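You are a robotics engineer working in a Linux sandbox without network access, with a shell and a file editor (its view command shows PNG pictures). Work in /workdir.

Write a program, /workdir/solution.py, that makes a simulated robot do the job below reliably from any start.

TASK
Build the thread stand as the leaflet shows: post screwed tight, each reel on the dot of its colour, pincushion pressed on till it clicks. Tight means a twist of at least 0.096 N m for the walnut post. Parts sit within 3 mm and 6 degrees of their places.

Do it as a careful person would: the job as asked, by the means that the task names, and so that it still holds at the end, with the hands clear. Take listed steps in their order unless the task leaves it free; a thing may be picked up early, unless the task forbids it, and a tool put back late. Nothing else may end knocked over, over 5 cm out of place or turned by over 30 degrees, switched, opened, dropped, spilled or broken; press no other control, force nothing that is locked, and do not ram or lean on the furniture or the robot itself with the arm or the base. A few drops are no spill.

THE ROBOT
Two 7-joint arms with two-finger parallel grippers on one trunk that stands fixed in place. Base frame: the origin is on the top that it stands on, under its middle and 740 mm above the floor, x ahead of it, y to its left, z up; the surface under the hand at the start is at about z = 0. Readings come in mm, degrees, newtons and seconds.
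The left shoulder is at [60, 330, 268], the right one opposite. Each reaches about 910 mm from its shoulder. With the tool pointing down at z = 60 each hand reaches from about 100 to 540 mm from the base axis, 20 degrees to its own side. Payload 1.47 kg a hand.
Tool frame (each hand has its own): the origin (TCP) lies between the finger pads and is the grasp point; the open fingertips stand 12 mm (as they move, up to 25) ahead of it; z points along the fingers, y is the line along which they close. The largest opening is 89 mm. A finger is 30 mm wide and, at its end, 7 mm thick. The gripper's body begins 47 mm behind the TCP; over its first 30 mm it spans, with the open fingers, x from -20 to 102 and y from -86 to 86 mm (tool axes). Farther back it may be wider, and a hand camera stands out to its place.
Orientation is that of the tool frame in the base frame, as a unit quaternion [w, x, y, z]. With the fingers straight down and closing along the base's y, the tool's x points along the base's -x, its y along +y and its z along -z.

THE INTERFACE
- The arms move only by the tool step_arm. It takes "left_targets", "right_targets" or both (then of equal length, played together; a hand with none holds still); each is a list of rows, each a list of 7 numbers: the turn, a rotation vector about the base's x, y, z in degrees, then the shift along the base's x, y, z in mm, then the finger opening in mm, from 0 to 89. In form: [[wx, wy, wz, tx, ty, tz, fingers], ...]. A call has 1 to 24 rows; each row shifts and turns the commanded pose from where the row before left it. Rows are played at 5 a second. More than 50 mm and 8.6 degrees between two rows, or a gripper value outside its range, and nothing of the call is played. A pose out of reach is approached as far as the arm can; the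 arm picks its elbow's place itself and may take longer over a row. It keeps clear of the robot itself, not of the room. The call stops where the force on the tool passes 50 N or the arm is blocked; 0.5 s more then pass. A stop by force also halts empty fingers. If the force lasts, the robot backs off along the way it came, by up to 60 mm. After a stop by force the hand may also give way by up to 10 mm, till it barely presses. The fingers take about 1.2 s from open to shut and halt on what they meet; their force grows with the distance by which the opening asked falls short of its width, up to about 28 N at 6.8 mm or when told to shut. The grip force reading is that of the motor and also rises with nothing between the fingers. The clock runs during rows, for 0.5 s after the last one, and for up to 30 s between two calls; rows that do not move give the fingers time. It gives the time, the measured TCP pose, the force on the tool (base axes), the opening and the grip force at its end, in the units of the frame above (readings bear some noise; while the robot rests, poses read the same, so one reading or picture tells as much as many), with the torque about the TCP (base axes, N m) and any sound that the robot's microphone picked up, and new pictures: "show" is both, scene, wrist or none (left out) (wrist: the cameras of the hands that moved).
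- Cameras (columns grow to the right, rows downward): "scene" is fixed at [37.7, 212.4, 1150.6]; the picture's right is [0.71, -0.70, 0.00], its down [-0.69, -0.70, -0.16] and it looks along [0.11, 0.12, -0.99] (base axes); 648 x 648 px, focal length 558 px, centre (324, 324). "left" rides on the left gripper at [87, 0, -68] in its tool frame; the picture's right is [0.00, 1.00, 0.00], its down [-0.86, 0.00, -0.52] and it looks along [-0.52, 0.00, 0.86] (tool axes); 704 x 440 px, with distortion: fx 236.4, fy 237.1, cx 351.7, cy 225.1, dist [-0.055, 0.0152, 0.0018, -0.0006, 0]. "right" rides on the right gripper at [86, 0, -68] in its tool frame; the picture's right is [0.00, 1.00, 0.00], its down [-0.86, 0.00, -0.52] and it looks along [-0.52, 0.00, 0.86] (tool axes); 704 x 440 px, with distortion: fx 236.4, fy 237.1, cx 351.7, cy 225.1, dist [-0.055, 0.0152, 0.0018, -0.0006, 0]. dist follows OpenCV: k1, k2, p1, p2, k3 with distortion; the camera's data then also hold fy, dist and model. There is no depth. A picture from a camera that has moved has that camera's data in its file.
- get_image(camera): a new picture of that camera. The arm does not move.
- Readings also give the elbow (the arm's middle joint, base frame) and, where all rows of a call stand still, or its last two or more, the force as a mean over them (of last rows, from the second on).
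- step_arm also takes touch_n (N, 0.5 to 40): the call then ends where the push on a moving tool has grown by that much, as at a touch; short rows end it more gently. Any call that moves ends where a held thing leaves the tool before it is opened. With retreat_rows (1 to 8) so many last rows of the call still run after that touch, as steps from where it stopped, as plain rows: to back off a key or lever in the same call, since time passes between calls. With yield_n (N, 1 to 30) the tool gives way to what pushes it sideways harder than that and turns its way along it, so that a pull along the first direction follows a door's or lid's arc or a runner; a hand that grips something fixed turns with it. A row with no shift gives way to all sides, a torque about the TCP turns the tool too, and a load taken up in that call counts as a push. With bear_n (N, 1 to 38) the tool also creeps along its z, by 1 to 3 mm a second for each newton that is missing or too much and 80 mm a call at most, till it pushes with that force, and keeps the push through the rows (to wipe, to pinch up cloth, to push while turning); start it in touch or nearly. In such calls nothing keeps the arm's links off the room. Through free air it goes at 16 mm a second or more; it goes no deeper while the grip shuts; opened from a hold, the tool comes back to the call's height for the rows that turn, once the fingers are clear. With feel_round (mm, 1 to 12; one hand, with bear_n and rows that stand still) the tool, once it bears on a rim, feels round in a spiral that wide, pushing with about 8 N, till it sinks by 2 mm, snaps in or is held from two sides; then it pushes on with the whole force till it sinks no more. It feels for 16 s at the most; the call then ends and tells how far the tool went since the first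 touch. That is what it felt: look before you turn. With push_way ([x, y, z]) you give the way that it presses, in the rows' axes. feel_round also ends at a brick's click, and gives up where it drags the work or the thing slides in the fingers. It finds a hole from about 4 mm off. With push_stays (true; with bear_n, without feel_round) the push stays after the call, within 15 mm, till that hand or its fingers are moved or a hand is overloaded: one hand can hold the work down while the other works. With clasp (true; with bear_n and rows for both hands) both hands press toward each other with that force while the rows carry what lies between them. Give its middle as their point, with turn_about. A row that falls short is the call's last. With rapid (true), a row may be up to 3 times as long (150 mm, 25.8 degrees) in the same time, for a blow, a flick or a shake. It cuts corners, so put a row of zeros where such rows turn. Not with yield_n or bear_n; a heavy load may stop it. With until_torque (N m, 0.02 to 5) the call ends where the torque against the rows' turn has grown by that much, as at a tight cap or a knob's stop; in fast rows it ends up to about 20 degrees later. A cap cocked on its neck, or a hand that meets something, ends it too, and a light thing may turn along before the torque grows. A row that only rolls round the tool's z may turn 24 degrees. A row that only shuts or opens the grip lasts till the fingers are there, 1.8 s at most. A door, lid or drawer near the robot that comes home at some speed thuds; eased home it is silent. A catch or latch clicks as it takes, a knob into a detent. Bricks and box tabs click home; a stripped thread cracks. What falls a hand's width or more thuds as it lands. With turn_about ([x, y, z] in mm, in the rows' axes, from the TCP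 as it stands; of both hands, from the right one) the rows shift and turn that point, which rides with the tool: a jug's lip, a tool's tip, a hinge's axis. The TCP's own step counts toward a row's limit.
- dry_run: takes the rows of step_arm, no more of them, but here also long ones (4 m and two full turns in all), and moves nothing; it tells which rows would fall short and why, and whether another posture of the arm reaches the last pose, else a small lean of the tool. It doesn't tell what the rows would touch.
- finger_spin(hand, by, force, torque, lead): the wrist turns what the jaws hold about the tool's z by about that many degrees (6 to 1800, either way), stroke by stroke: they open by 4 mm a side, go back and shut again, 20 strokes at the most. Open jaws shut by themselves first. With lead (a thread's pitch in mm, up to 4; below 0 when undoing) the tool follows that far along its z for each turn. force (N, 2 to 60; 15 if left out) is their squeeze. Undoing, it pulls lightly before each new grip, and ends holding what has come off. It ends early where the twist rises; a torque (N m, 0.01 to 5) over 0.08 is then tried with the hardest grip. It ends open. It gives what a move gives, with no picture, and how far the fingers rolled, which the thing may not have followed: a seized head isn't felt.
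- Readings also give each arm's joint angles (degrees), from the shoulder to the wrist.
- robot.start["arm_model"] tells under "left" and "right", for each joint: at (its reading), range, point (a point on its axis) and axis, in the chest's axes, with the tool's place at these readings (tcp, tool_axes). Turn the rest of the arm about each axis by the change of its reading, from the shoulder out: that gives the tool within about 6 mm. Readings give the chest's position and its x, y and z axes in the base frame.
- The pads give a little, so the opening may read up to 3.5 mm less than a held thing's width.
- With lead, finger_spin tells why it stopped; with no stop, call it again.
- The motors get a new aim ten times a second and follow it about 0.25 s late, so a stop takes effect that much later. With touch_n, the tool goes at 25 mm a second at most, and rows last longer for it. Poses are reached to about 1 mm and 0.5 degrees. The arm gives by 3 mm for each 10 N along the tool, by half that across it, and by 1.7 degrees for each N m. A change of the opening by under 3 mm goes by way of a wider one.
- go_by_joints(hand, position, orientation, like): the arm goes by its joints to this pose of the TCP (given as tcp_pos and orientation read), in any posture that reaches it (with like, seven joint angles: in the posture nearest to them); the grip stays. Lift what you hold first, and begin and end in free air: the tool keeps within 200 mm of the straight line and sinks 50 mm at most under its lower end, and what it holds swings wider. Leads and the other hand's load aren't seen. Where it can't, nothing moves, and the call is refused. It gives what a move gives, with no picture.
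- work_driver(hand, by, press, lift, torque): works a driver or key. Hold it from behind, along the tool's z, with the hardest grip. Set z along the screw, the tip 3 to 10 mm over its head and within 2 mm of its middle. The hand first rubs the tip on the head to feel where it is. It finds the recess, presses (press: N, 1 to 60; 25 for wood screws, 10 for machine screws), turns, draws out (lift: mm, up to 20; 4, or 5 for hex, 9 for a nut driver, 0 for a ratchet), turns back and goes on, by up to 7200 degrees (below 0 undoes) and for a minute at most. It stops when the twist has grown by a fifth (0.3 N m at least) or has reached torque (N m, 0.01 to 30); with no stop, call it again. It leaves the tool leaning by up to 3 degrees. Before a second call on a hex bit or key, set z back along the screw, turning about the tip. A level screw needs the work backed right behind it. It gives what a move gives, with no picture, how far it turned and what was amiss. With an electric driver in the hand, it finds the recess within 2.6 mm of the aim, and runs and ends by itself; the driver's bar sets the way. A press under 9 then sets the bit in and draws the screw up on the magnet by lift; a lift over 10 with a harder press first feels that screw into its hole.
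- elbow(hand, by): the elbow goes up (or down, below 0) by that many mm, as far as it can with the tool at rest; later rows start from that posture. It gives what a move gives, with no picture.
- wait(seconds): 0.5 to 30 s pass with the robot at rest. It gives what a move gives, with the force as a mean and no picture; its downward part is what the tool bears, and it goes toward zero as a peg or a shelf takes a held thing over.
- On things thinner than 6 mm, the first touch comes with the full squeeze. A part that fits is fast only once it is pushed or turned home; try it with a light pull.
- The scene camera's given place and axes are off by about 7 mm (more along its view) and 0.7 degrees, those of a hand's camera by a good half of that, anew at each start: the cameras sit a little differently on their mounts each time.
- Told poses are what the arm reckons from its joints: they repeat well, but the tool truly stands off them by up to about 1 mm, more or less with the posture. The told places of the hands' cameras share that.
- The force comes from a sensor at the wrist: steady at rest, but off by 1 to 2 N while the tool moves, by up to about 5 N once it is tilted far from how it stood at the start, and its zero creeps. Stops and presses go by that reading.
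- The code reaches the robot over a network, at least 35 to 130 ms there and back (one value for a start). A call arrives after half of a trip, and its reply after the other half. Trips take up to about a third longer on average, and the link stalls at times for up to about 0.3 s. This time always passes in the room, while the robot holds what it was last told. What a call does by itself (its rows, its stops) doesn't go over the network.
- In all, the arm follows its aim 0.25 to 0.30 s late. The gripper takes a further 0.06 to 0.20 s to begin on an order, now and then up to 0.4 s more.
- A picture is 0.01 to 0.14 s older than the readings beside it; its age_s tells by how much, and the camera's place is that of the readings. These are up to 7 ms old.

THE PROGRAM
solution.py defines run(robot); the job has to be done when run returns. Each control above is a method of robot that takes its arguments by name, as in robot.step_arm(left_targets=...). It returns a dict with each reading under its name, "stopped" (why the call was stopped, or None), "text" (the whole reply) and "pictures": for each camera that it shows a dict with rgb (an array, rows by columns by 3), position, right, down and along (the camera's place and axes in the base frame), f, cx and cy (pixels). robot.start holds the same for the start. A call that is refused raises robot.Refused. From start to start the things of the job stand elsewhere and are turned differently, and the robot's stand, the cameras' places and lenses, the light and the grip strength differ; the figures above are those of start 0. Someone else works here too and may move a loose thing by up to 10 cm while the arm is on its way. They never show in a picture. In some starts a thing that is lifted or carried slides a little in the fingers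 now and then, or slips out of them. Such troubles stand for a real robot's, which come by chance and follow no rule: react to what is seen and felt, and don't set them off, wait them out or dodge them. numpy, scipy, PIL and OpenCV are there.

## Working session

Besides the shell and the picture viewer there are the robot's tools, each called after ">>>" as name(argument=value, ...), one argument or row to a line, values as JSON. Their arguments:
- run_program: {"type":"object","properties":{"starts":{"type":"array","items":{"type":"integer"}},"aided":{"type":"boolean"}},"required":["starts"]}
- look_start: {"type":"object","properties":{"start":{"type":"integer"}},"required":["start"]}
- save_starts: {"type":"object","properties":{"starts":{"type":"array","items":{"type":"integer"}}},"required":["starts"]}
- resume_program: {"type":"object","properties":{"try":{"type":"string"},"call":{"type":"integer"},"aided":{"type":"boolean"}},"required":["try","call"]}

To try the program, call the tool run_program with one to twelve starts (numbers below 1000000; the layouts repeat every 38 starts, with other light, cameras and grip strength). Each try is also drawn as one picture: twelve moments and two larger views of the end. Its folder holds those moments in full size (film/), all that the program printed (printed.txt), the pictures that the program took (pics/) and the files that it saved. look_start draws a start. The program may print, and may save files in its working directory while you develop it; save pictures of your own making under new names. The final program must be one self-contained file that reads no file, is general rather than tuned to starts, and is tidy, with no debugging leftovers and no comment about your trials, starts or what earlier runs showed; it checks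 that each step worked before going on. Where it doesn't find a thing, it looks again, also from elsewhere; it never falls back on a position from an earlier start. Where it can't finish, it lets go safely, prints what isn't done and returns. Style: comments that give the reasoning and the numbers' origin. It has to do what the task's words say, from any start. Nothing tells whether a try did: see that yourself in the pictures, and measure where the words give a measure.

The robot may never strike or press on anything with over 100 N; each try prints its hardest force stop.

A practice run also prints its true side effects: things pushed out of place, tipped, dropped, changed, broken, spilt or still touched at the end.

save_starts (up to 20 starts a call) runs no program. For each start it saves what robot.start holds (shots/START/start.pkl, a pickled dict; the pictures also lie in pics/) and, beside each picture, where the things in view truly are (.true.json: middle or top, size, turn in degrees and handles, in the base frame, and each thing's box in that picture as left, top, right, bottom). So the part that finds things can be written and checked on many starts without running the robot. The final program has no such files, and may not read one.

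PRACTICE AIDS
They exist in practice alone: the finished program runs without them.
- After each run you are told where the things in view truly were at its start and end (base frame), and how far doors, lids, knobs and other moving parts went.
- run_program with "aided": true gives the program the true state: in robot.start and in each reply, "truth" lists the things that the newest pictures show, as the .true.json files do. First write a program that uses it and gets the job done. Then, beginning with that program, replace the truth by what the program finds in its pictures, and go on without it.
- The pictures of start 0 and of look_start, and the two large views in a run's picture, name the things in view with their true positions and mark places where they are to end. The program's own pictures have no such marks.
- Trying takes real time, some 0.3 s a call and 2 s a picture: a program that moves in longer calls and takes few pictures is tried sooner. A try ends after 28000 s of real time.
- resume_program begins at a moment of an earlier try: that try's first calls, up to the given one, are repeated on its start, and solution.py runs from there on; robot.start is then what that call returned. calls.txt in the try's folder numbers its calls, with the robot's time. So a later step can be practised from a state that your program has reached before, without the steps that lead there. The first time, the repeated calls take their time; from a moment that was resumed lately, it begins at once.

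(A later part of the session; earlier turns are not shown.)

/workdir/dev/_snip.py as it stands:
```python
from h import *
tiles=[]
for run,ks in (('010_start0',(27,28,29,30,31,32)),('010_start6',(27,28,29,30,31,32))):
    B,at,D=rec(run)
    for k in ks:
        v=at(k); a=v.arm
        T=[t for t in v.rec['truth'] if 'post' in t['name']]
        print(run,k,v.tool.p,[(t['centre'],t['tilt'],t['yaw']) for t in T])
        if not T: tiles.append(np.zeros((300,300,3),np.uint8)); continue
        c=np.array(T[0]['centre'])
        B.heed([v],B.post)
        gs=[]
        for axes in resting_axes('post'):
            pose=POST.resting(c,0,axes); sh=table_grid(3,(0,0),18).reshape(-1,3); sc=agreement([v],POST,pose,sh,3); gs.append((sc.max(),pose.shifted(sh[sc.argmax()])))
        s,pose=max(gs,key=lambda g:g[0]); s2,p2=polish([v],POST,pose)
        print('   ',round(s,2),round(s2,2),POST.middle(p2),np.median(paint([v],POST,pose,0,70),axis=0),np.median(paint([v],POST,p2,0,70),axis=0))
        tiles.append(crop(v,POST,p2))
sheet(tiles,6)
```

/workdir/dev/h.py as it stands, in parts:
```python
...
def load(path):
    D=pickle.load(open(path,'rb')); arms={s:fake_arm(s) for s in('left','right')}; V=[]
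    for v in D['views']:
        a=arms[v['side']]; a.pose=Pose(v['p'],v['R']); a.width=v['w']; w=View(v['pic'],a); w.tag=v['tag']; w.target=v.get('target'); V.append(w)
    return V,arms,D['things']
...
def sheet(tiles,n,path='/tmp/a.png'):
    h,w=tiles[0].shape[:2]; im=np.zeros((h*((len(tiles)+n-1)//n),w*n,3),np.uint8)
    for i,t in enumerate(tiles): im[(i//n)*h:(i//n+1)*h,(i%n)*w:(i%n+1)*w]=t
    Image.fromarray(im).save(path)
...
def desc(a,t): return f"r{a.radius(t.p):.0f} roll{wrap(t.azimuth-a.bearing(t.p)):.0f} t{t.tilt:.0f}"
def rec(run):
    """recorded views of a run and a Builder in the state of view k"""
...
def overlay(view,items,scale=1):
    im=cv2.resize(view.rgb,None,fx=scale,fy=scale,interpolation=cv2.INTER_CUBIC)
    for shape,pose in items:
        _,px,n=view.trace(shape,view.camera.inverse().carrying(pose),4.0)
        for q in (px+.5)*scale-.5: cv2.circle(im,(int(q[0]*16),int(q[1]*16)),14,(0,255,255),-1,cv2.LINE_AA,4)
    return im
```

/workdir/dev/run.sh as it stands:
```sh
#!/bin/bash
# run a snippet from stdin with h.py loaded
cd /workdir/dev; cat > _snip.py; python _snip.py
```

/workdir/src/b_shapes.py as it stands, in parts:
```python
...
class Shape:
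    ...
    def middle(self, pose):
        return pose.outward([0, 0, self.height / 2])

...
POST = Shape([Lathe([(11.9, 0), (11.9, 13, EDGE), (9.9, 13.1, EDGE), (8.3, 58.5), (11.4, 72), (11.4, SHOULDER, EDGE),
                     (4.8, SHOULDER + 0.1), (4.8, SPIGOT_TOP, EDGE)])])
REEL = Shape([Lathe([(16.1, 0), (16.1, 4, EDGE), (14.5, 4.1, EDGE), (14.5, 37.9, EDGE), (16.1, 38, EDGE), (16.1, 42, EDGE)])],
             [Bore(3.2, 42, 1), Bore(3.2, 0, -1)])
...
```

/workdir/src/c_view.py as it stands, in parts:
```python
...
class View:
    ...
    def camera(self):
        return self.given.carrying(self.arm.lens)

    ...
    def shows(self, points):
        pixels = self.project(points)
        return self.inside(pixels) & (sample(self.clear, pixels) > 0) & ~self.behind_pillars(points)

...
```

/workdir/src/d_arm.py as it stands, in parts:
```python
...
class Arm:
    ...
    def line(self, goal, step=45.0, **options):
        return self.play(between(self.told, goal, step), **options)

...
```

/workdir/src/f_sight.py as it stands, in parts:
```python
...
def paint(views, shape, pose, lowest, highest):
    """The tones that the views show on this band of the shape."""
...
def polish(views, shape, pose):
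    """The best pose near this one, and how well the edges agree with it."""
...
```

```bash
cd /workdir; tail -12 runs/010_start16/log.txt | cut -c1-200; echo; grep -E 'sits pincu|stand tier|press 36|press 10' runs/010_start36/log.txt | cut -c1-130 | tail -22; cd dev; ./run.sh <<'E'
from h import *
tiles=[]
B,at,D=rec('010_start36')
for k in (31,32,33,34,35,36,37,38,39):
    v=at(k); print(k,v.t if hasattr(v,'t') else v.rec['t'],[(t['name'][:6],t['centre']) for t in v.rec['truth'] if 'reel' in t['name']])
for k in (32,34,35,38):
    v=at(k); tiles.append(overlay(v,[(p.shape,p.pose) for p in B.parts if p.pose and p.kind=='reel']))
for k in (81,86):
    v=at(k); tiles.append(overlay(v,[(B.cushion.shape,B.cushion.seat)],2)[300:740,352:1056])
sheet(tiles,2)
E
```

```text
739s #450 v78 slide pincushion [1.2 0.2 12.4] [0.4 0.7 -0.1] stopped in row 5 (left hand): the force  
742s #451 v78 feel [0.8 0.5 1.0] [1.1 2.7 2.7] left joints allow a turn about the tool's z of: [280.0, -190.0] | the left tool went since the first touch: [-0.5, 0.4, -0.8] | heard: snap | stopped in 
743s #452 v78 slide pincushion [0.0 0.0 1.0] [-1.4 0.5 0.2] stopped in row 3 (left hand): the force  
746s #453 v78 press 10 [243.8 199.4 164.1] [-5.0 3.5 9.4] left joints allow a turn about the tool's z of: [270.0, -190.0]
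748s #454 v78 press 15 [243.8 199.3 164.1] [-7.2 4.9 14.2] left joints allow a turn about the tool's z of: [270.0, -190.0]
750s #455 v78 press 20 [243.9 199.2 164.1] [-9.7 6.3 19.3] left joints allow a turn about the tool's z of: [270.0, -190.0]
752s #456 v78 press 25 [244.0 199.1 164.1] [-12.0 7.8 24.3] left joints allow a turn about the tool's z of: [270.0, -190.0]
755s #457 v78 press 30 [244.2 199.0 164.0] [-14.1 9.3 29.2] left joints allow a turn about the tool's z of: [270.0, -190.0]
757s #458 v78 press 36 [244.9 198.8 162.8] [-15.9 9.7 34.2] left joints allow a turn about the tool's z of: [270.0, -190.0]
761s #461 v79 stand tier 0.72 [0.5 -0.3 -0.0] [-0.0 0.1 0.0]
761s #461 v79 sits pincushion 0.82 [-1.7 0.1 -0.5] [0.0 0.0 -88.4]
761s #461 v79 END [] cpu 136.08

860s #513 v95 press 10 [545.7 -73.6 163.2] [-4.7 -1.1 8.5] right joints allow a turn about the tool's z of: [180.0, -200.0]
871s #518 v95 press 36 [546.4 -73.5 162.7] [-16.1 -5.5 34.7] right joints allow a turn about the tool's z of: [180.0, -200.0]
875s #521 v96 stand tier 0.75 [0.5 0.4 -0.1] [-0.0 0.1 0.0]
875s #521 v96 sits pincushion 0.71 [2.2 -0.6 -0.4] [1.0 -5.7 -25.9]
897s #540 v99 stand tier 0.73 [-0.5 -0.1 -0.1] [-0.0 0.0 0.0]
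898s #542 v100 stand tier 0.74 [0.2 -0.2 0.0] [-0.0 0.1 0.0]
915s #547 v100 press 10 [545.7 -73.8 163.1] [-4.9 -0.9 8.5] right joints allow a turn about the tool's z of: [180.0, -200.0]
927s #552 v100 press 36 [546.4 -73.6 162.5] [-17.0 -6.0 34.4] right joints allow a turn about the tool's z of: [180.0, -200.0]
931s #555 v101 stand tier 0.75 [0.2 0.3 -0.2] [-0.0 0.1 -0.0]
931s #555 v101 sits pincushion 0.72 [2.3 -0.5 -0.4] [1.1 -5.7 -26.0]
952s #574 v104 stand tier 0.72 [-0.3 -0.3 0.1] [-0.0 0.1 -0.0]
955s #576 v105 stand tier 0.75 [0.2 0.0 0.0] [-0.0 0.1 0.0]
971s #581 v105 press 10 [546.6 -73.6 162.9] [-5.2 -0.7 8.4] right joints allow a turn about the tool's z of: [180.0, -200.0] | hea
983s #586 v105 press 36 [547.4 -73.3 162.0] [-17.7 -6.0 34.4] right joints allow a turn about the tool's z of: [180.0, -200.0]
987s #589 v106 stand tier 0.76 [-0.1 0.2 -0.2] [-0.0 0.1 -0.0]
987s #589 v106 sits pincushion 0.73 [2.4 -0.4 -1.0] [1.2 -5.9 -24.7]
1003s #603 v109 stand tier 0.72 [0.5 -0.3 0.1] [-0.0 0.1 -0.0]
1005s #605 v110 stand tier 0.74 [-0.4 0.2 0.2] [-0.0 0.1 0.0]
1018s #610 v110 press 10 [546.8 -73.3 163.3] [-5.3 -2.0 8.8] right joints allow a turn about the tool's z of: [180.0, -200.0]
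1030s #615 v110 press 36 [547.6 -73.0 162.4] [-18.1 -6.6 34.5] right joints allow a turn about the tool's z of: [180.0, -200.0]
1034s #618 v111 stand tier 0.76 [0.8 0.0 0.1] [-0.0 0.1 -0.0]
1034s #618 v111 sits pincushion 0.71 [2.2 -0.5 -0.7] [1.4 -6.2 -26.2]
31 243.6 [('cotton', [303.0, -67.0, 21.0]), ('cotton', [562.0, -258.0, 21.0]), ('cotton', [149.0, -154.0, 29.0]), ('cotton', [223.0, 48.0, 21.0])]
32 367.4 [('cotton', [303.0, -67.0, 21.0]), ('cotton', [562.0, -258.0, 21.0]), ('cotton', [149.0, -154.0, 29.0]), ('cotton', [223.0, 48.0, 21.0])]
33 377.2 [('cotton', [303.0, -67.0, 21.0]), ('cotton', [562.0, -258.0, 21.0]), ('cotton', [149.0, -154.0, 29.0]), ('cotton', [223.0, 48.0, 21.0])]
34 392.9 [('cotton', [303.0, -67.0, 21.0]), ('cotton', [562.0, -258.0, 21.0]), ('cotton', [149.0, -154.0, 29.0]), ('cotton', [223.0, 48.0, 21.0])]
35 395.1 [('cotton', [303.0, -67.0, 21.0]), ('cotton', [562.0, -258.0, 21.0]), ('cotton', [196.0, -139.0, 29.0]), ('cotton', [223.0, 48.0, 21.0])]
36 406.8 [('cotton', [303.0, -67.0, 21.0]), ('cotton', [562.0, -258.0, 21.0]), ('cotton', [196.0, -139.0, 29.0]), ('cotton', [223.0, 48.0, 21.0])]
37 417.3 [('cotton', [303.0, -67.0, 21.0]), ('cotton', [562.0, -258.0, 21.0]), ('cotton', [196.0, -139.0, 29.0]), ('cotton', [223.0, 48.0, 21.0])]
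38 426.5 [('cotton', [303.0, -67.0, 21.0]), ('cotton', [562.0, -258.0, 21.0]), ('cotton', [196.0, -139.0, 29.0]), ('cotton', [223.0, 48.0, 21.0])]
39 437.9 [('cotton', [303.0, -67.0, 21.0]), ('cotton', [562.0, -258.0, 21.0]), ('cotton', [196.0, -139.0, 29.0]), ('cotton', [223.0, 48.0, 21.0])]
```

View /tmp/a.png

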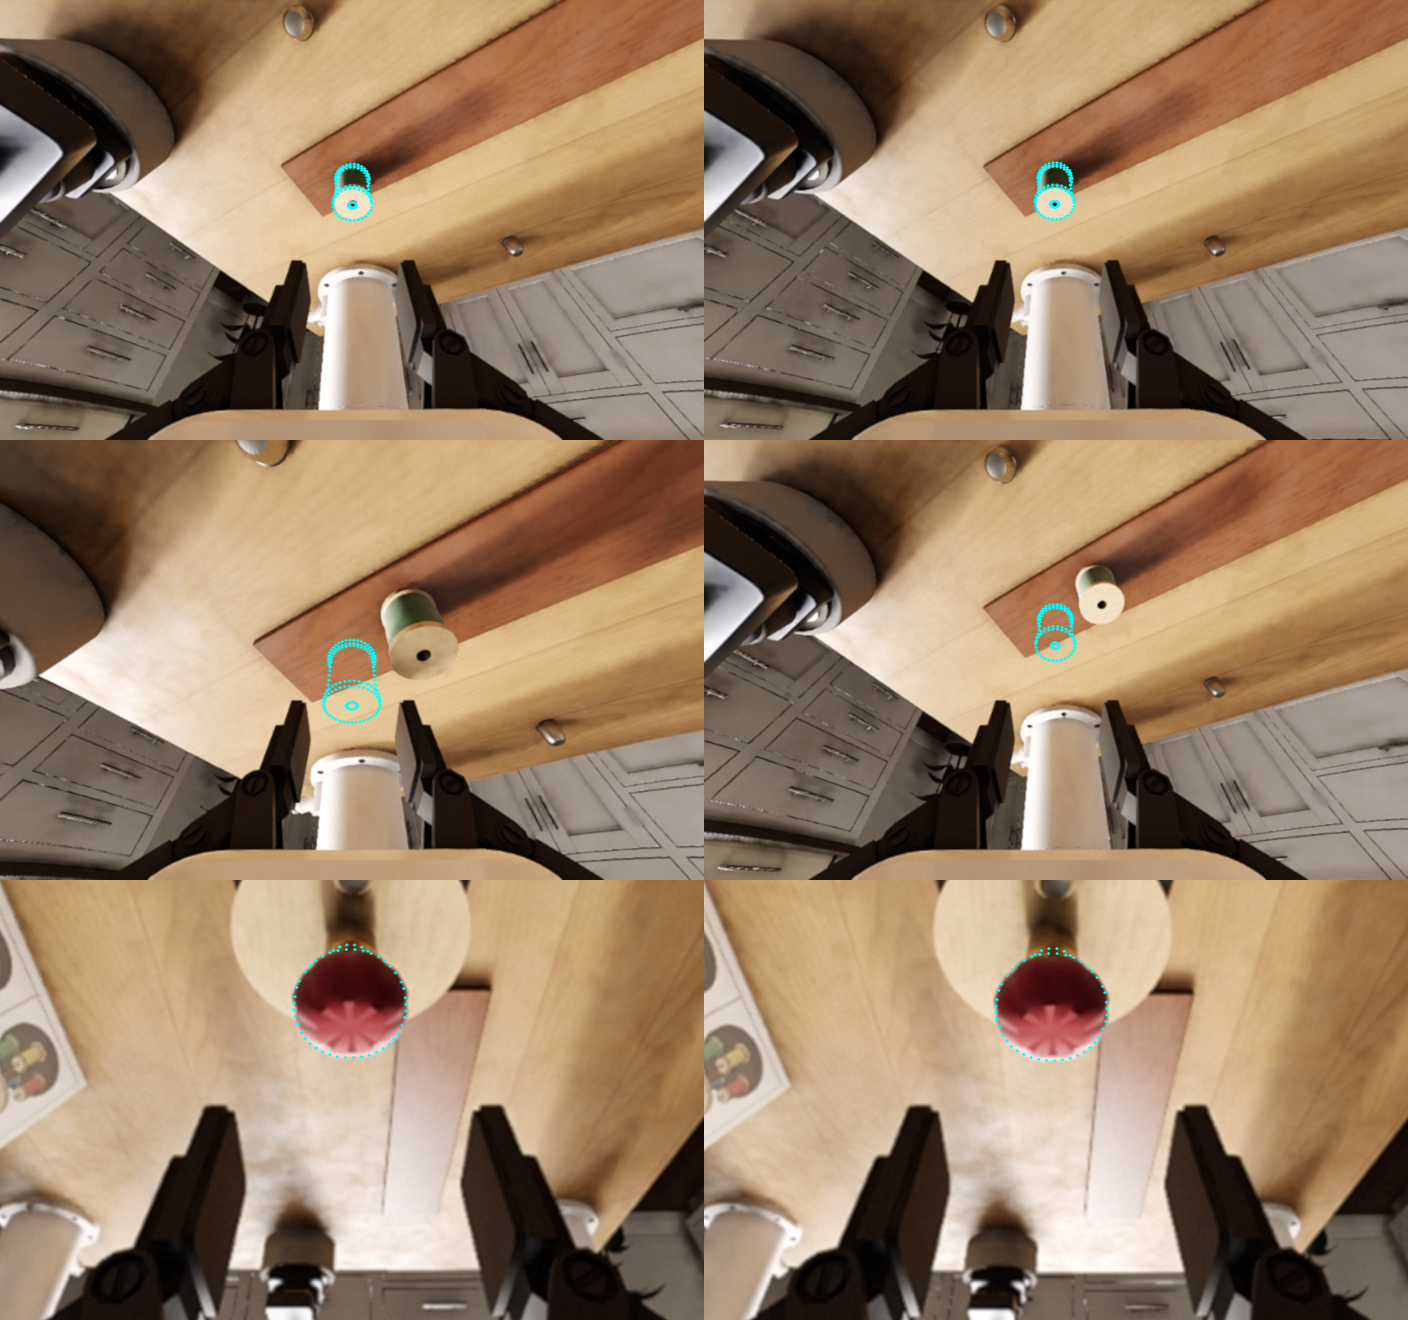

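```bash
cd /workdir
grep -h "heard" runs/010_start36/log.txt | cut -c1-330 | tail -2; cd dev; ./run.sh <<'E'
from h import *
import warnings; warnings.simplefilter('ignore')
rows=[];posts=[]
for run in ('010_start0','010_start6','010_start22','010_start14','010_start16','010_start36'):
    B,at,D=rec(run)
    n=len(D['views'])
    k0=next(k for k in range(n) if D['views'][k]['parts'][1][0]); at(k0)
    P={p.colour:p.pose for p in B.parts if p.colour}; post=B.post.pose
    for k in range(min(n,60)):
        v=at(k); 
        red, green, blue = np.moveaxis(np.log(v.rgb.astype(np.float32) + 12), -1, 0); raw=np.dstack([(red + green + blue) / 3, red - green, blue - (red + green) / 2]); tab=(raw-v.tones)[0,0]
        for c,pose in P.items():
            if pose is None: continue
            m=REEL.middle(pose)
            if not any('reel' in t['name'] and np.linalg.norm(np.array(t['centre'])-m)<5 for t in v.rec['truth']): continue
            d=np.linalg.norm(v.camera.p-m)
            if d>480 or not v.shows(m[None])[0]: continue
            s,p2=polish([v],REEL,pose)
            if s<0.4: continue
            t=paint([v],REEL,p2,8,34)
            if len(t)>10: rows.append((run,k,c,d,tab,t))
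        m=POST.middle(post); d=np.linalg.norm(v.camera.p-m)
        if d<520 and v.shows(m[None])[0] and any('post' in t['name'] and np.linalg.norm(np.array(t['centre'])-m)<8 for t in v.rec['truth']):
            s,p2=polish([v],POST,post); t=paint([v],POST,p2,15,75)
            if len(t)>5 and s>0.3: posts.append((run,k,d,s,np.percentile(t[:,0],[25,50]),np.median(t[:,1:],axis=0)))
    print(run,tab)
pickle.dump(rows,open('/tmp/col.pkl','wb'))
a=np.array([[*p[4],*p[5]] for p in posts]); print(len(a),np.percentile(a,[0,5,50,95,100],axis=0))
im=np.full((700,1400,3),255,np.uint8)
for run,k,c,d,tab,t in rows:
    col={'red':(220,0,0),'green':(0,160,0),'blue':(0,0,255),'yellow':(220,170,0)}[c]
    ch=t[:,1:]; 
    q=np.median(ch,axis=0); cv2.circle(im,(int(350+q[0]*300),int(350-q[1]*300)),3,col,-1)
    viv=ch[np.argsort(-np.linalg.norm(ch,axis=1))[:len(ch)//3+1]].mean(0); cv2.circle(im,(int(1050+viv[0]*300),int(350-viv[1]*300)),3,col,-1)
    for x in (350,1050): cv2.circle(im,(int(x-tab[1]*300),int(350+tab[2]*300)),2,(0,0,0),-1)
for x in (350,1050): cv2.line(im,(x,0),(x,700),(0,0,0))
cv2.line(im,(0,350),(1400,350),(0,0,0)); Image.fromarray(im).save('/tmp/a.png')
E
```

```text
971s #581 v105 press 10 [546.6 -73.6 162.9] [-5.2 -0.7 8.4] right joints allow a turn about the tool's z of: [180.0, -200.0] | heard: snap
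1014s #608 v110 feel [1.3 -1.0 0.9] [-1.3 -1.4 6.9] right joints allow a turn about the tool's z of: [180.0, -200.0] | the right tool went since the first touch: [1.0, -1.7, -13.0] | heard: snap | stopped in row 3 (right hand): it sank and bears again, or is held from two sides; the commanded pose is now the measured one
010_start0 [ 5.27  0.05 -0.24]
010_start6 [ 5.16  0.17 -0.38]
010_start22 [ 5.35  0.1  -0.26]
010_start14 [ 5.11  0.18 -0.42]
010_start16 [ 5.27  0.12 -0.34]
010_start36 [ 4.93  0.25 -0.52]
28 [[-1.62 -1.31  0.12 -0.3 ]
 [-1.5  -1.16  0.13 -0.24]
 [-1.23 -0.86  0.2  -0.17]
 [-0.86 -0.68  0.27 -0.08]
 [-0.79 -0.65  0.29 -0.05]]
```

View /tmp/a.png

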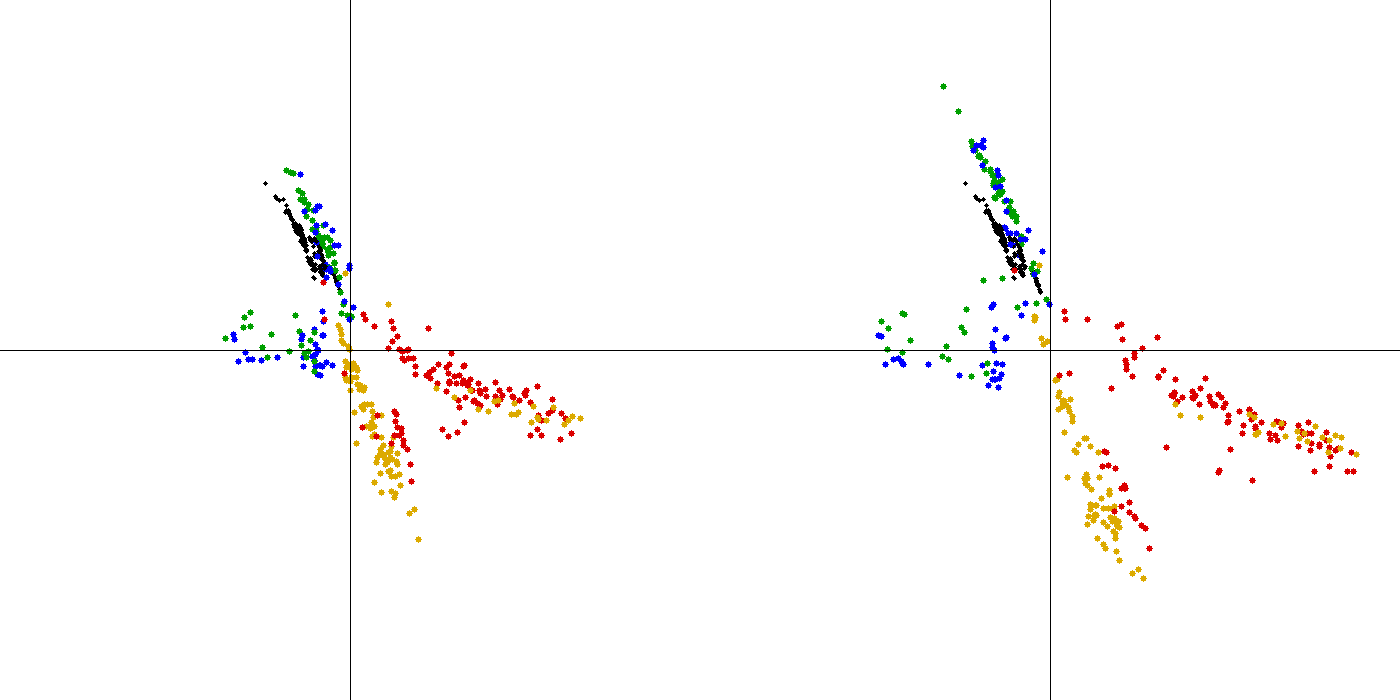

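```bash
cd /workdir/dev; ./run.sh <<'E'
from h import *
import random
rows=pickle.load(open('/tmp/col.pkl','rb'))
for slope,w in ((.45,.3),(.55,.3),(.45,.5),(.4,.2)):
    W={"red":(1,slope),"green":(-1,-slope),"blue":(0,w),"yellow":(0,-w)}; M=np.array(list(W.values())); C=list(W)
    def tint(t):
        sc=t[:,1:]@M.T; return sc[np.argsort(-sc.max(axis=1))[:len(sc)//3+1]].mean(axis=0)
    out=[]
    for run in sorted({r[0] for r in rows}):
        G={c:[(tint(r[5]),r[3]) for r in rows if r[0]==run and r[2]==c] for c in C}; G={c:g for c,g in G.items() if g}
        if len(G)<4: continue
        best=lambda T:max(itertools.permutations(range(4)),key=lambda p:sum(T[i][p[i]] for i in range(4)))
        true=best([np.mean([g[0] for g in G[c]],axis=0) for c in C])
        ok=np.mean([best([random.choice(G[c])[0] for c in C])==true for _ in range(500)])
        single=np.mean([np.argmax(g[0])==true[i] for i,c in enumerate(C) for g in G[c]])
        out.append(f"{run[9:]}:{true} {ok:.2f} {single:.2f}")
        if (slope,w)==(.45,.3): print(run,[f"{C[true[i]]} {np.percentile([g[0][true[i]] for g in G[c]],[10,50])}" for i,c in enumerate(C)])
    print(slope,w,out)
E
cat plan.py | head -50; python - <<'E'
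import json,glob
for s in (5,25):
    T={}
    for f in glob.glob(f'/workdir/shots/{s}/pics/*.true.json'):
        d=json.load(open(f)); d=d if isinstance(d,list) else d.get('things',d)
        for t in d: T[t['name'],tuple(t.get('centre',t.get('top')))]=t.get('size')
    print(s,T)
E
```

```text
010_start0 ['red [0.28 0.59]', 'green [0.23 0.27]', 'blue [0.11 0.12]', 'yellow [-0.03  0.04]']
010_start14 ['red [0.26 0.47]', 'green [0.24 0.35]', 'blue [0.06 0.11]', 'yellow [0.13 0.19]']
010_start16 ['red [0.38 0.59]', 'green [0.43 0.47]', 'blue [0.11 0.18]', 'yellow [0.05 0.13]']
010_start22 ['red [0.3 0.5]', 'blue [0.11 0.16]', 'green [0.1  0.51]', 'yellow [0.05 0.14]']
010_start36 ['yellow [0.04 0.14]', 'green [0.18 0.2 ]', 'blue [0.09 0.15]', 'red [0.37 0.68]']
010_start6 ['red [0.12 0.26]', 'blue [0.07 0.16]', 'green [0.19 0.23]', 'yellow [-0.01  0.14]']
0.45 0.3 ['0:(0, 1, 2, 3) 1.00 0.92', '14:(0, 1, 2, 3) 1.00 0.95', '16:(0, 1, 2, 3) 1.00 0.90', '22:(0, 2, 1, 3) 1.00 0.97', '36:(3, 1, 2, 0) 1.00 0.90', '6:(0, 2, 1, 3) 1.00 0.87']
0.55 0.3 ['0:(0, 1, 2, 3) 1.00 0.78', '14:(0, 1, 2, 3) 1.00 0.90', '16:(0, 1, 2, 3) 1.00 0.75', '22:(0, 2, 1, 3) 1.00 0.87', '36:(3, 1, 2, 0) 0.99 0.87', '6:(0, 2, 1, 3) 1.00 0.87']
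0.45 0.5 ['0:(0, 1, 2, 3) 1.00 0.92', '14:(0, 1, 2, 3) 1.00 1.00', '16:(0, 1, 2, 3) 1.00 1.00', '22:(0, 2, 1, 3) 1.00 0.97', '36:(3, 1, 2, 0) 0.99 0.95', '6:(0, 2, 1, 3) 1.00 0.96']
0.4 0.2 ['0:(0, 1, 2, 3) 1.00 0.86', '14:(0, 1, 2, 3) 1.00 0.93', '16:(0, 1, 2, 3) 1.00 0.85', '22:(0, 2, 1, 3) 1.00 0.96', '36:(3, 1, 2, 0) 0.99 0.89', '6:(0, 2, 1, 3) 1.00 0.87']
# offline planner test on the true layouts
from h import *
import json,time
def things(s):
    T={}
    for f in glob.glob(f'/workdir/shots/{s}/pics/*.true.json')+glob.glob(f'/workdir/runs/00[78]_start{s}/data.pkl'):
        d=json.load(open(f))['things'] if f.endswith('json') else pickle.load(open(f,'rb'))['things']
        for t in [t for t in d if 'size' in t]:
            if not any(k[0]==t['name'] and spread(k[1],t['centre'])<10 for k in T): T[(t['name'],tuple(t['centre']))]=t
    return list(T.values())
def bench(s,cls=None):
    st=pickle.load(open(f'/workdir/shots/{s}/start.pkl','rb')); B=(cls or Bench)(types.SimpleNamespace(start=st)); T=things(s)
    g=table_grid(4).reshape(-1,3); brd=np.zeros(len(g),bool); cl=brd.copy()
    for t in T:
        n=t['name'].split()[-1]; P=Pose(np.array([*t['centre'][:2],0.]),turn([0,0,t['yaw']])); l=np.abs(P.inward(g))
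        if n=='board': brd|=(l[:,0]<t['size'][0]/2)&(l[:,1]<t['size'][1]/2)
        elif n=='leaflet':
            cl|=(l[:,0]<t['size'][0]/2+20)&(l[:,1]<t['size'][1]/2+30)
        elif n in KINDS:
            p=next(p for p in B.parts if p.kind==n and p.pose is None); lv=8 if t['foot_top_z'][0]>5 else 0
            ax=P.R if t['tilt']<20 else P.R@turn([KINDS[n].lying*(-1 if n=='thimble' else 1)*-1,0,0])
            p.pose=p.shape.resting(P.p,lv,ax)
    B.boards=g[brd]+8*UP; c=g[cl]; c=c[((c[:,:2]-c[0,:2])%24==0).all(1)]; B.clutter=(c[:,None]+np.linspace(20,265,8)[:,None]*UP).reshape(-1,3)
    B.bare=g[~brd&~cl&(g[:,0]>-20)&(g[:,0]<(950 if B.foot.pose.p[0]>400 else 700))&(np.abs(g[:,1])<(380 if B.foot.pose.p[0]>400 else 700))]; B.top=g
    return B
def desc(a,t): return f"r{a.radius(t.p):.0f} roll{wrap(t.azimuth-a.bearing(t.p)):.0f} t{t.tilt:.0f}"
if __name__=='__main__':
  for s in map(int,sys.argv[1:]):
    B=bench(s); t0=time.time(); o=[]
    for p in B.parts[1:]:
        for k in range(3):
            if p.pose is None: o.append(p.name[:4]+'?'); break
            best=min([(*op[0],a) for a in B.arms if (op:=B.transfers(a,p,lambda g:B.mountings(a,p,g)))],key=lambda q:q[0],default=None)
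            if best and (best[0]<4.5 or k):
                c,pick,put,a=best; o.append(f"{p.name[:4]}:{a.side[0]}{c:.1f}"+(f"[{desc(a,pick)}>{desc(a,put)}]" if c>2 else '')); break
            sp=B.spots(p)
            b2=min([(*op[0],a) for a in B.arms if (op:=B.transfers(a,p,lambda g:B.settings(a,p,g,sp)))],key=lambda q:q[0],default=None)
            if not b2: o.append(f"{p.name[:4]}:FAIL({len(sp)},{best and round(best[0],1)})"); break
            c,pick,put,a=b2; q=put.carrying(p.held_by(pick)); o.append(f"({best and round(best[0],1)})stage:{a.side[0]}{c:.1f}[{desc(a,pick)}>{desc(a,put)} {q.p[:2].round()} lean{angle_between(q.axis,UP):.0f}]")
            p.pose=Pose(q.p*[1,1,0],np.eye(3))
        else: o.append('LOOP')
        p.pose=p.seat; p.fitted=True
        if p.kind=='post': p.pose=p.pose.raised(-5.5)
    print(s,f'{time.time()-t0:.0f}s',*o,flush=True)
5 {('iron stand foot', (195.0, -250.0, 33.0)): [152.0, 152.0, 66.0], ('cotton reel', (240.0, -119.0, 21.0)): [32.0, 32.0, 42.0], ('cotton reel', (54.0, 106.0, 21.0)): [32.0, 32.0, 42.0], ('cotton reel', (156.0, 109.0, 29.0)): [32.0, 32.0, 42.0], ('cotton reel', (273.0, -48.0, 21.0)): [32.0, 32.0, 42.0], ('round tier', (181.0, -420.0, 21.0)): [112.0, 112.0, 25.0], ('steel thimble', (235.0, 27.0, 11.0)): [19.0, 19.0, 22.0], ('steel thimble', (291.0, -110.0, 11.0)): [19.0, 19.0, 22.0], ('pincushion', (64.0, -652.0, 22.0)): [46.0, 46.0, 44.0], ('thread stand leaflet', (557.0, -214.0, 133.0)): [420.0, 193.0, 265.0], ('gingham napkin', (509.0, -647.0, 20.0)): None, ('tier board', (181.0, -505.0, 10.0)): [300.0, 125.0, 20.0], ('spool board', (155.0, 30.0, 4.0)): [350.0, 70.0, 8.0], ('lunch napkin', (800.0, 10.0, 12.0)): None, ('lunch napkin', (800.0, -510.0, 12.0)): None}
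25 {('iron stand foot', (195.0, -250.0, 33.0)): [152.0, 152.0, 66.0], ('cotton reel', (230.0, 179.0, 21.0)): [32.0, 32.0, 42.0], ('cotton reel', (37.0, 205.0, 21.0)): [32.0, 32.0, 42.0], ('cotton reel', (300.0, -127.0, 21.0)): [32.0, 32.0, 42.0], ('cotton reel', (248.0, -40.0, 21.0)): [32.0, 32.0, 42.0], ('round tier', (181.0, -420.0, 21.0)): [112.0, 112.0, 25.0], ('steel thimble', (148.0, 120.0, 19.0)): [19.0, 19.0, 22.0], ('steel thimble', (137.0, 247.0, 11.0)): [19.0, 19.0, 22.0], ('walnut post', (151.0, -625.0, 64.0)): [24.0, 24.0, 112.0], ('pincushion', (42.0, -726.0, 22.0)): [46.0, 46.0, 44.0], ('gingham napkin', (509.0, -647.0, 20.0)): None, ('thread stand leaflet', (554.0, -224.0, 133.0)): [420.0, 193.0, 265.0], ('tier board', (181.0, -505.0, 10.0)): [300.0, 125.0, 20.0], ('spool board', (155.0, 30.0, 4.0)): [350.0, 70.0, 8.0], ('lunch napkin', (800.0, -510.0, 12.0)): None}
```

```bash
cd /workdir; tail -32 runs/010_start22/log.txt | cut -c1-260; grep -c reach runs/010_start22/log.txt; sed -n '/380s #305/q;/378s #279/,$p' runs/010_start22/log.txt | cut -c1-220 | head -8; tail -5 runs/010_start22/calls.txt
```

```text
405s #349 v55 reach False r570 th-41 roll41 t-10
405s #350 v55 dry left hand would fall short: row 5 (row 5: joint 5 at its end (1 is at the shoulder); short by 31.0 mm and 2.0 degrees; another posture of the arm reaches the last pose)
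405s #350 v55 reach False r570 th-41 roll51 t-10
405s #351 v55 dry left hand would fall short: row 5 (row 5: joint 6 at its end (1 is at the shoulder); short by 27.0 mm and 3.0 degrees; another posture of the arm reaches the last pose)
405s #351 v55 reach False r569 th-41 roll61 t-10
405s #352 v55 dry left hand would fall short: row 5 (row 5: joint 6 at its end (1 is at the shoulder); short by 18.0 mm and 3.0 degrees; another posture of the arm reaches the last pose)
405s #352 v55 reach False r569 th-41 roll71 t-10
405s #353 v55 dry left hand would fall short: row 8 (row 8: joint 6 at its end (1 is at the shoulder); short by 13.0 mm and 4.0 degrees; another posture of the arm reaches the last pose)
405s #353 v55 reach False r568 th-41 roll91 t-10
405s #354 v55 reach True r567 th-41 roll111 t-10
405s #354 v55 mount post r567 th-41 roll111 t-10
408s #357 v56 grasps 0.72 0.74 [0.5 0.0 -0.4]
408s #357 v56 grasp post 2 0.72 [-2.3 -0.6 0.7] [0.2 0.0 -0.1]
408s #357 v56 stand foot 0.80 [0.7 2.3 -1.0] [-0.0 0.1 0.2]
410s #359 v57 grasps 0.70 0.73 [0.3 -0.1 0.1]
410s #359 v57 grasp post 2 0.70 [-0.3 0.3 -0.1] [0.1 -0.0 -0.0]
410s #359 v57 stand foot 0.86 [0.6 0.2 -0.3] [0.1 0.1 -0.0]
411s #360 v57 aim [-0.2 0.4 8.6] [-0.0 -0.5 -0.2]
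413s #361 v57 slide post [-0.3 -1.0 -1.4] [0.0 -0.3 -2.2] stopped in row 7 (left hand): the force  
416s #364 v58 stand foot 0.79 [-0.6 -0.7 0.6] [-0.1 0.0 -0.0]
416s #364 v58 sits post 0.59 [-0.0 -0.2 -0.0] [-0.0 0.0 -132.9]
416s #365 v58 dry left hand would fall short: row 1 (row 1: joint 6 at its end (1 is at the shoulder); short by 11.0 mm and 0.0 degrees; another posture of the arm reaches the last pose)
416s #366 v58 dry left hand would fall short: row 1 (row 1: joint 6 at its end (1 is at the shoulder); short by 11.0 mm and 0.0 degrees; another posture of the arm reaches the last pose)
416s #367 v58 dry left hand would fall short: row 1 (row 1: joint 6 at its end (1 is at the shoulder); short by 11.0 mm and 0.0 degrees; another posture of the arm reaches the last pose)
416s #368 v58 dry left hand would fall short: row 1 (row 1: joint 6 at its end (1 is at the shoulder); short by 11.0 mm and 0.0 degrees; another posture of the arm reaches the last pose)
416s #369 v58 dry left hand would fall short: row 1 (row 1: joint 6 at its end (1 is at the shoulder); short by 11.0 mm and 0.0 degrees; another posture of the arm reaches the last pose)
416s #370 v58 dry left hand would fall short: row 1 (row 1: joint 6 at its end (1 is at the shoulder); short by 30.0 mm and 0.0 degrees; another posture of the arm reaches the last pose)
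416s #371 v58 dry left hand would fall short: row 1 (row 1: joint 6 at its end (1 is at the shoulder); short by 28.0 mm and 1.0 degrees; another posture of the arm reaches the last pose)
416s #372 v58 dry left hand would fall short: row 1 (row 1: joint 6 at its end (1 is at the shoulder); short by 18.0 mm and 1.0 degrees; another posture of the arm reaches the last pose)
421s #378 v58 dry right hand would fall short: row 22 (row 22: the arm would meet the other arm; short by 21.0 mm and 3.0 degrees; no clear posture reaches the last pose from here; it does
427s #381 v58 Traceback (most recent call last): |   File "solution.py", line 1653, in run |     try: _run(_Robot(robot)) |          ~~~~^^^^^^^^^^^^^^^ |   File "solution.py", line 1614, in run |     builder.build() |     ~~~~~~~~~~~~~^^ |   File "solution.py
427s #381 v58 END ['green reel', 'blue reel', 'red reel', 'yellow reel', 'tier', 'thimble', 'thimble', 'pincushion'] cpu 122.44
163
378s #279 v52 grip post 22.80 [0.2 0.2 -0.3] [0.3 0.1 0.8]
380s #281 v52 dry left hand would fall short: row 6 (row 6: joint 6 at its end (1 is at the shoulder); short by 29.0 mm and 0.0 degrees; another posture of the arm reaches the last pose)
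380s #281 v52 reach False r568 th-41 roll41 t0
380s #282 v52 dry left hand would fall short: row 6 (row 6: joint 6 at its end (1 is at the shoulder); short by 29.0 mm and 2.0 degrees; another posture of the arm reaches the last pose)
380s #282 v52 reach False r568 th-41 roll51 t0
380s #283 v52 dry left hand would fall short: row 6 (row 6: joint 6 at its end (1 is at the shoulder); short by 29.0 mm and 3.0 degrees; another posture of the arm reaches the last pose)
380s #283 v52 reach False r568 th-41 roll61 t0
380s #284 v52 dry left hand would fall short: row 6 (row 6: joint 6 at its end (1 is at the shoulder); short by 29.0 mm and 5.0 degrees; another posture of the arm reaches the last pose)
376 419.9 s dry_run
377 421.1 s step_arm
378 421.1 s dry_run
379 422.2 s go_by_joints
380 427.1 s step_arm
```

```bash
cd /workdir/dev; ./run.sh <<'E'
from h import *
B,at,D=rec('010_start22')
for k in list(range(40,59)):
    v=D['views'][k]; w=at(k); print(k,v['side'],v['t'],v['joints'],desc(w.arm,w.tool),w.tool.p)
E
cd ..; python - <<'E'
import pickle
st=pickle.load(open('shots/0/start.pkl','rb')); print(st['arm_model']['left']['range'],st['arm_model']['right']['range'])
E
tail -12 runs/010_start22/printed.txt | cut -c1-250
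```

```text
40 left 267.4 [  4.6 -19.7   8.6 119.8   2.9  79.5  -2.8] r380 roll-0 t0 [426.9 232.1 330.1]
41 left 269.4 [-11.4 -25.3  -3.4 141.9  -3.6  23.6   2.8] r480 roll0 t40 [523.5 453.5 329.7]
42 right 284.0 [ 20.1 -28.9  42.9 119.   19.1  83.1 -18.1] r380 roll0 t0 [158.1  36.9 329.9]
43 right 286.1 [ 11.1 -29.5  31.9 140.2  33.1  28.2 -24.2] r479 roll0 t40 [399.5   8.4 330. ]
44 right 288.9 [-11.3 -20.6  21.8 119.2   7.5  80.4  -7.2] r381 roll0 t-0 [ 427.7 -231.5  329.4]
45 right 291.3 [-24.9 -25.6   9.7 141.9   9.9  23.8  -7.5] r479 roll0 t40 [ 523.  -454.2  329.9]
46 right 294.1 [-44.3 -19.3  -0.4 119.7  -0.4  79.4   0.2] r381 roll0 t0 [ 329.7 -598.6  329.9]
47 right 296.2 [-61.7 -25.5 -13.  141.4 -12.9  24.4   9.5] r480 roll-0 t40 [ 184.7 -794.1  329.4]
48 left 338.4 [ 28.2   5.4  34.3 131.6 -43.2  47.9 -68.6] r460 roll-110 t-28 [343.5 -32.7 131.8]
49 left 341.4 [ 27.8  14.9  29.9 131.4 -55.9  42.5 -60.9] r470 roll-114 t-28 [370.8 -22.4  72.6]
50 left 355.4 [ 65.7  42.7  -0.5 152.5  62.1 -80.5  13.9] r415 roll32 t74 [411.3 109.4 100.5]
51 left 371.1 [  23.1   24.    10.5   92.6  175.2  -63.8 -145.2] r432 roll31 t0 [431.4 110.2 186.1]
52 left 373.5 [  14.2   27.3   23.1   97.2  167.6  -58.  -138.5] r429 roll31 t0 [429.  110.7 142.4]
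53 left 384.6 [   9.5   30.8   30.3   98.5  161.7  -55.7 -133.4] r431 roll31 t0 [430.5 109.3 117.5]
54 left 396.4 [   6.2   38.2   35.5   79.3  164.3  -76.9 -138.4] r442 roll30 t-10 [443.3 110.3 185.9]
55 left 398.0 [   2.7   39.9   40.2   86.8  160.2  -70.3 -134.3] r432 roll30 t-10 [431.8 110.9 141.5]
56 left 408.1 [ 21.8  66.5  62.2  39.1 133.7 -86.1 -54.1] r567 roll111 t-10 [488.6 -41.8 170.4]
57 left 409.7 [ 18.7  68.   61.5  46.2 133.7 -80.4 -52.6] r568 roll111 t-10 [489.7 -40.9 128.1]
58 left 416.1 [ 27.   69.5  65.8  25.  129.3 -93.7 -59.2] r565 roll110 t-10 [490.8 -35.6 192.5]
[[-175.0, 175.0], [-116.0, 118.0], [-175.0, 175.0], [-3.0, 181.0], [-175.0, 175.0], [-95.0, 178.0], [-175.0, 175.0]] [[-175.0, 175.0], [-116.0, 118.0], [-175.0, 175.0], [-3.0, 181.0], [-175.0, 175.0], [-95.0, 178.0], [-175.0, 175.0]]
  File "solution.py", line 598, in call
    self.read(getattr(self.robot, control)(hand=self.side, **arguments))
              ~~~~~~~~~~~~~~~~~~~~~~~~~~~~^^^^^^^^^^^^^^^^^^^^^^^^^^^^^
  File "solution.py", line 1634, in call
    r = getattr(self._r, name)(**k); _ST["t"] = r.get("t", _ST["t"]); _ST["last"] = r
           ~~~~~~~~~~~~^^
Refused: it found no way there; nothing moved
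```

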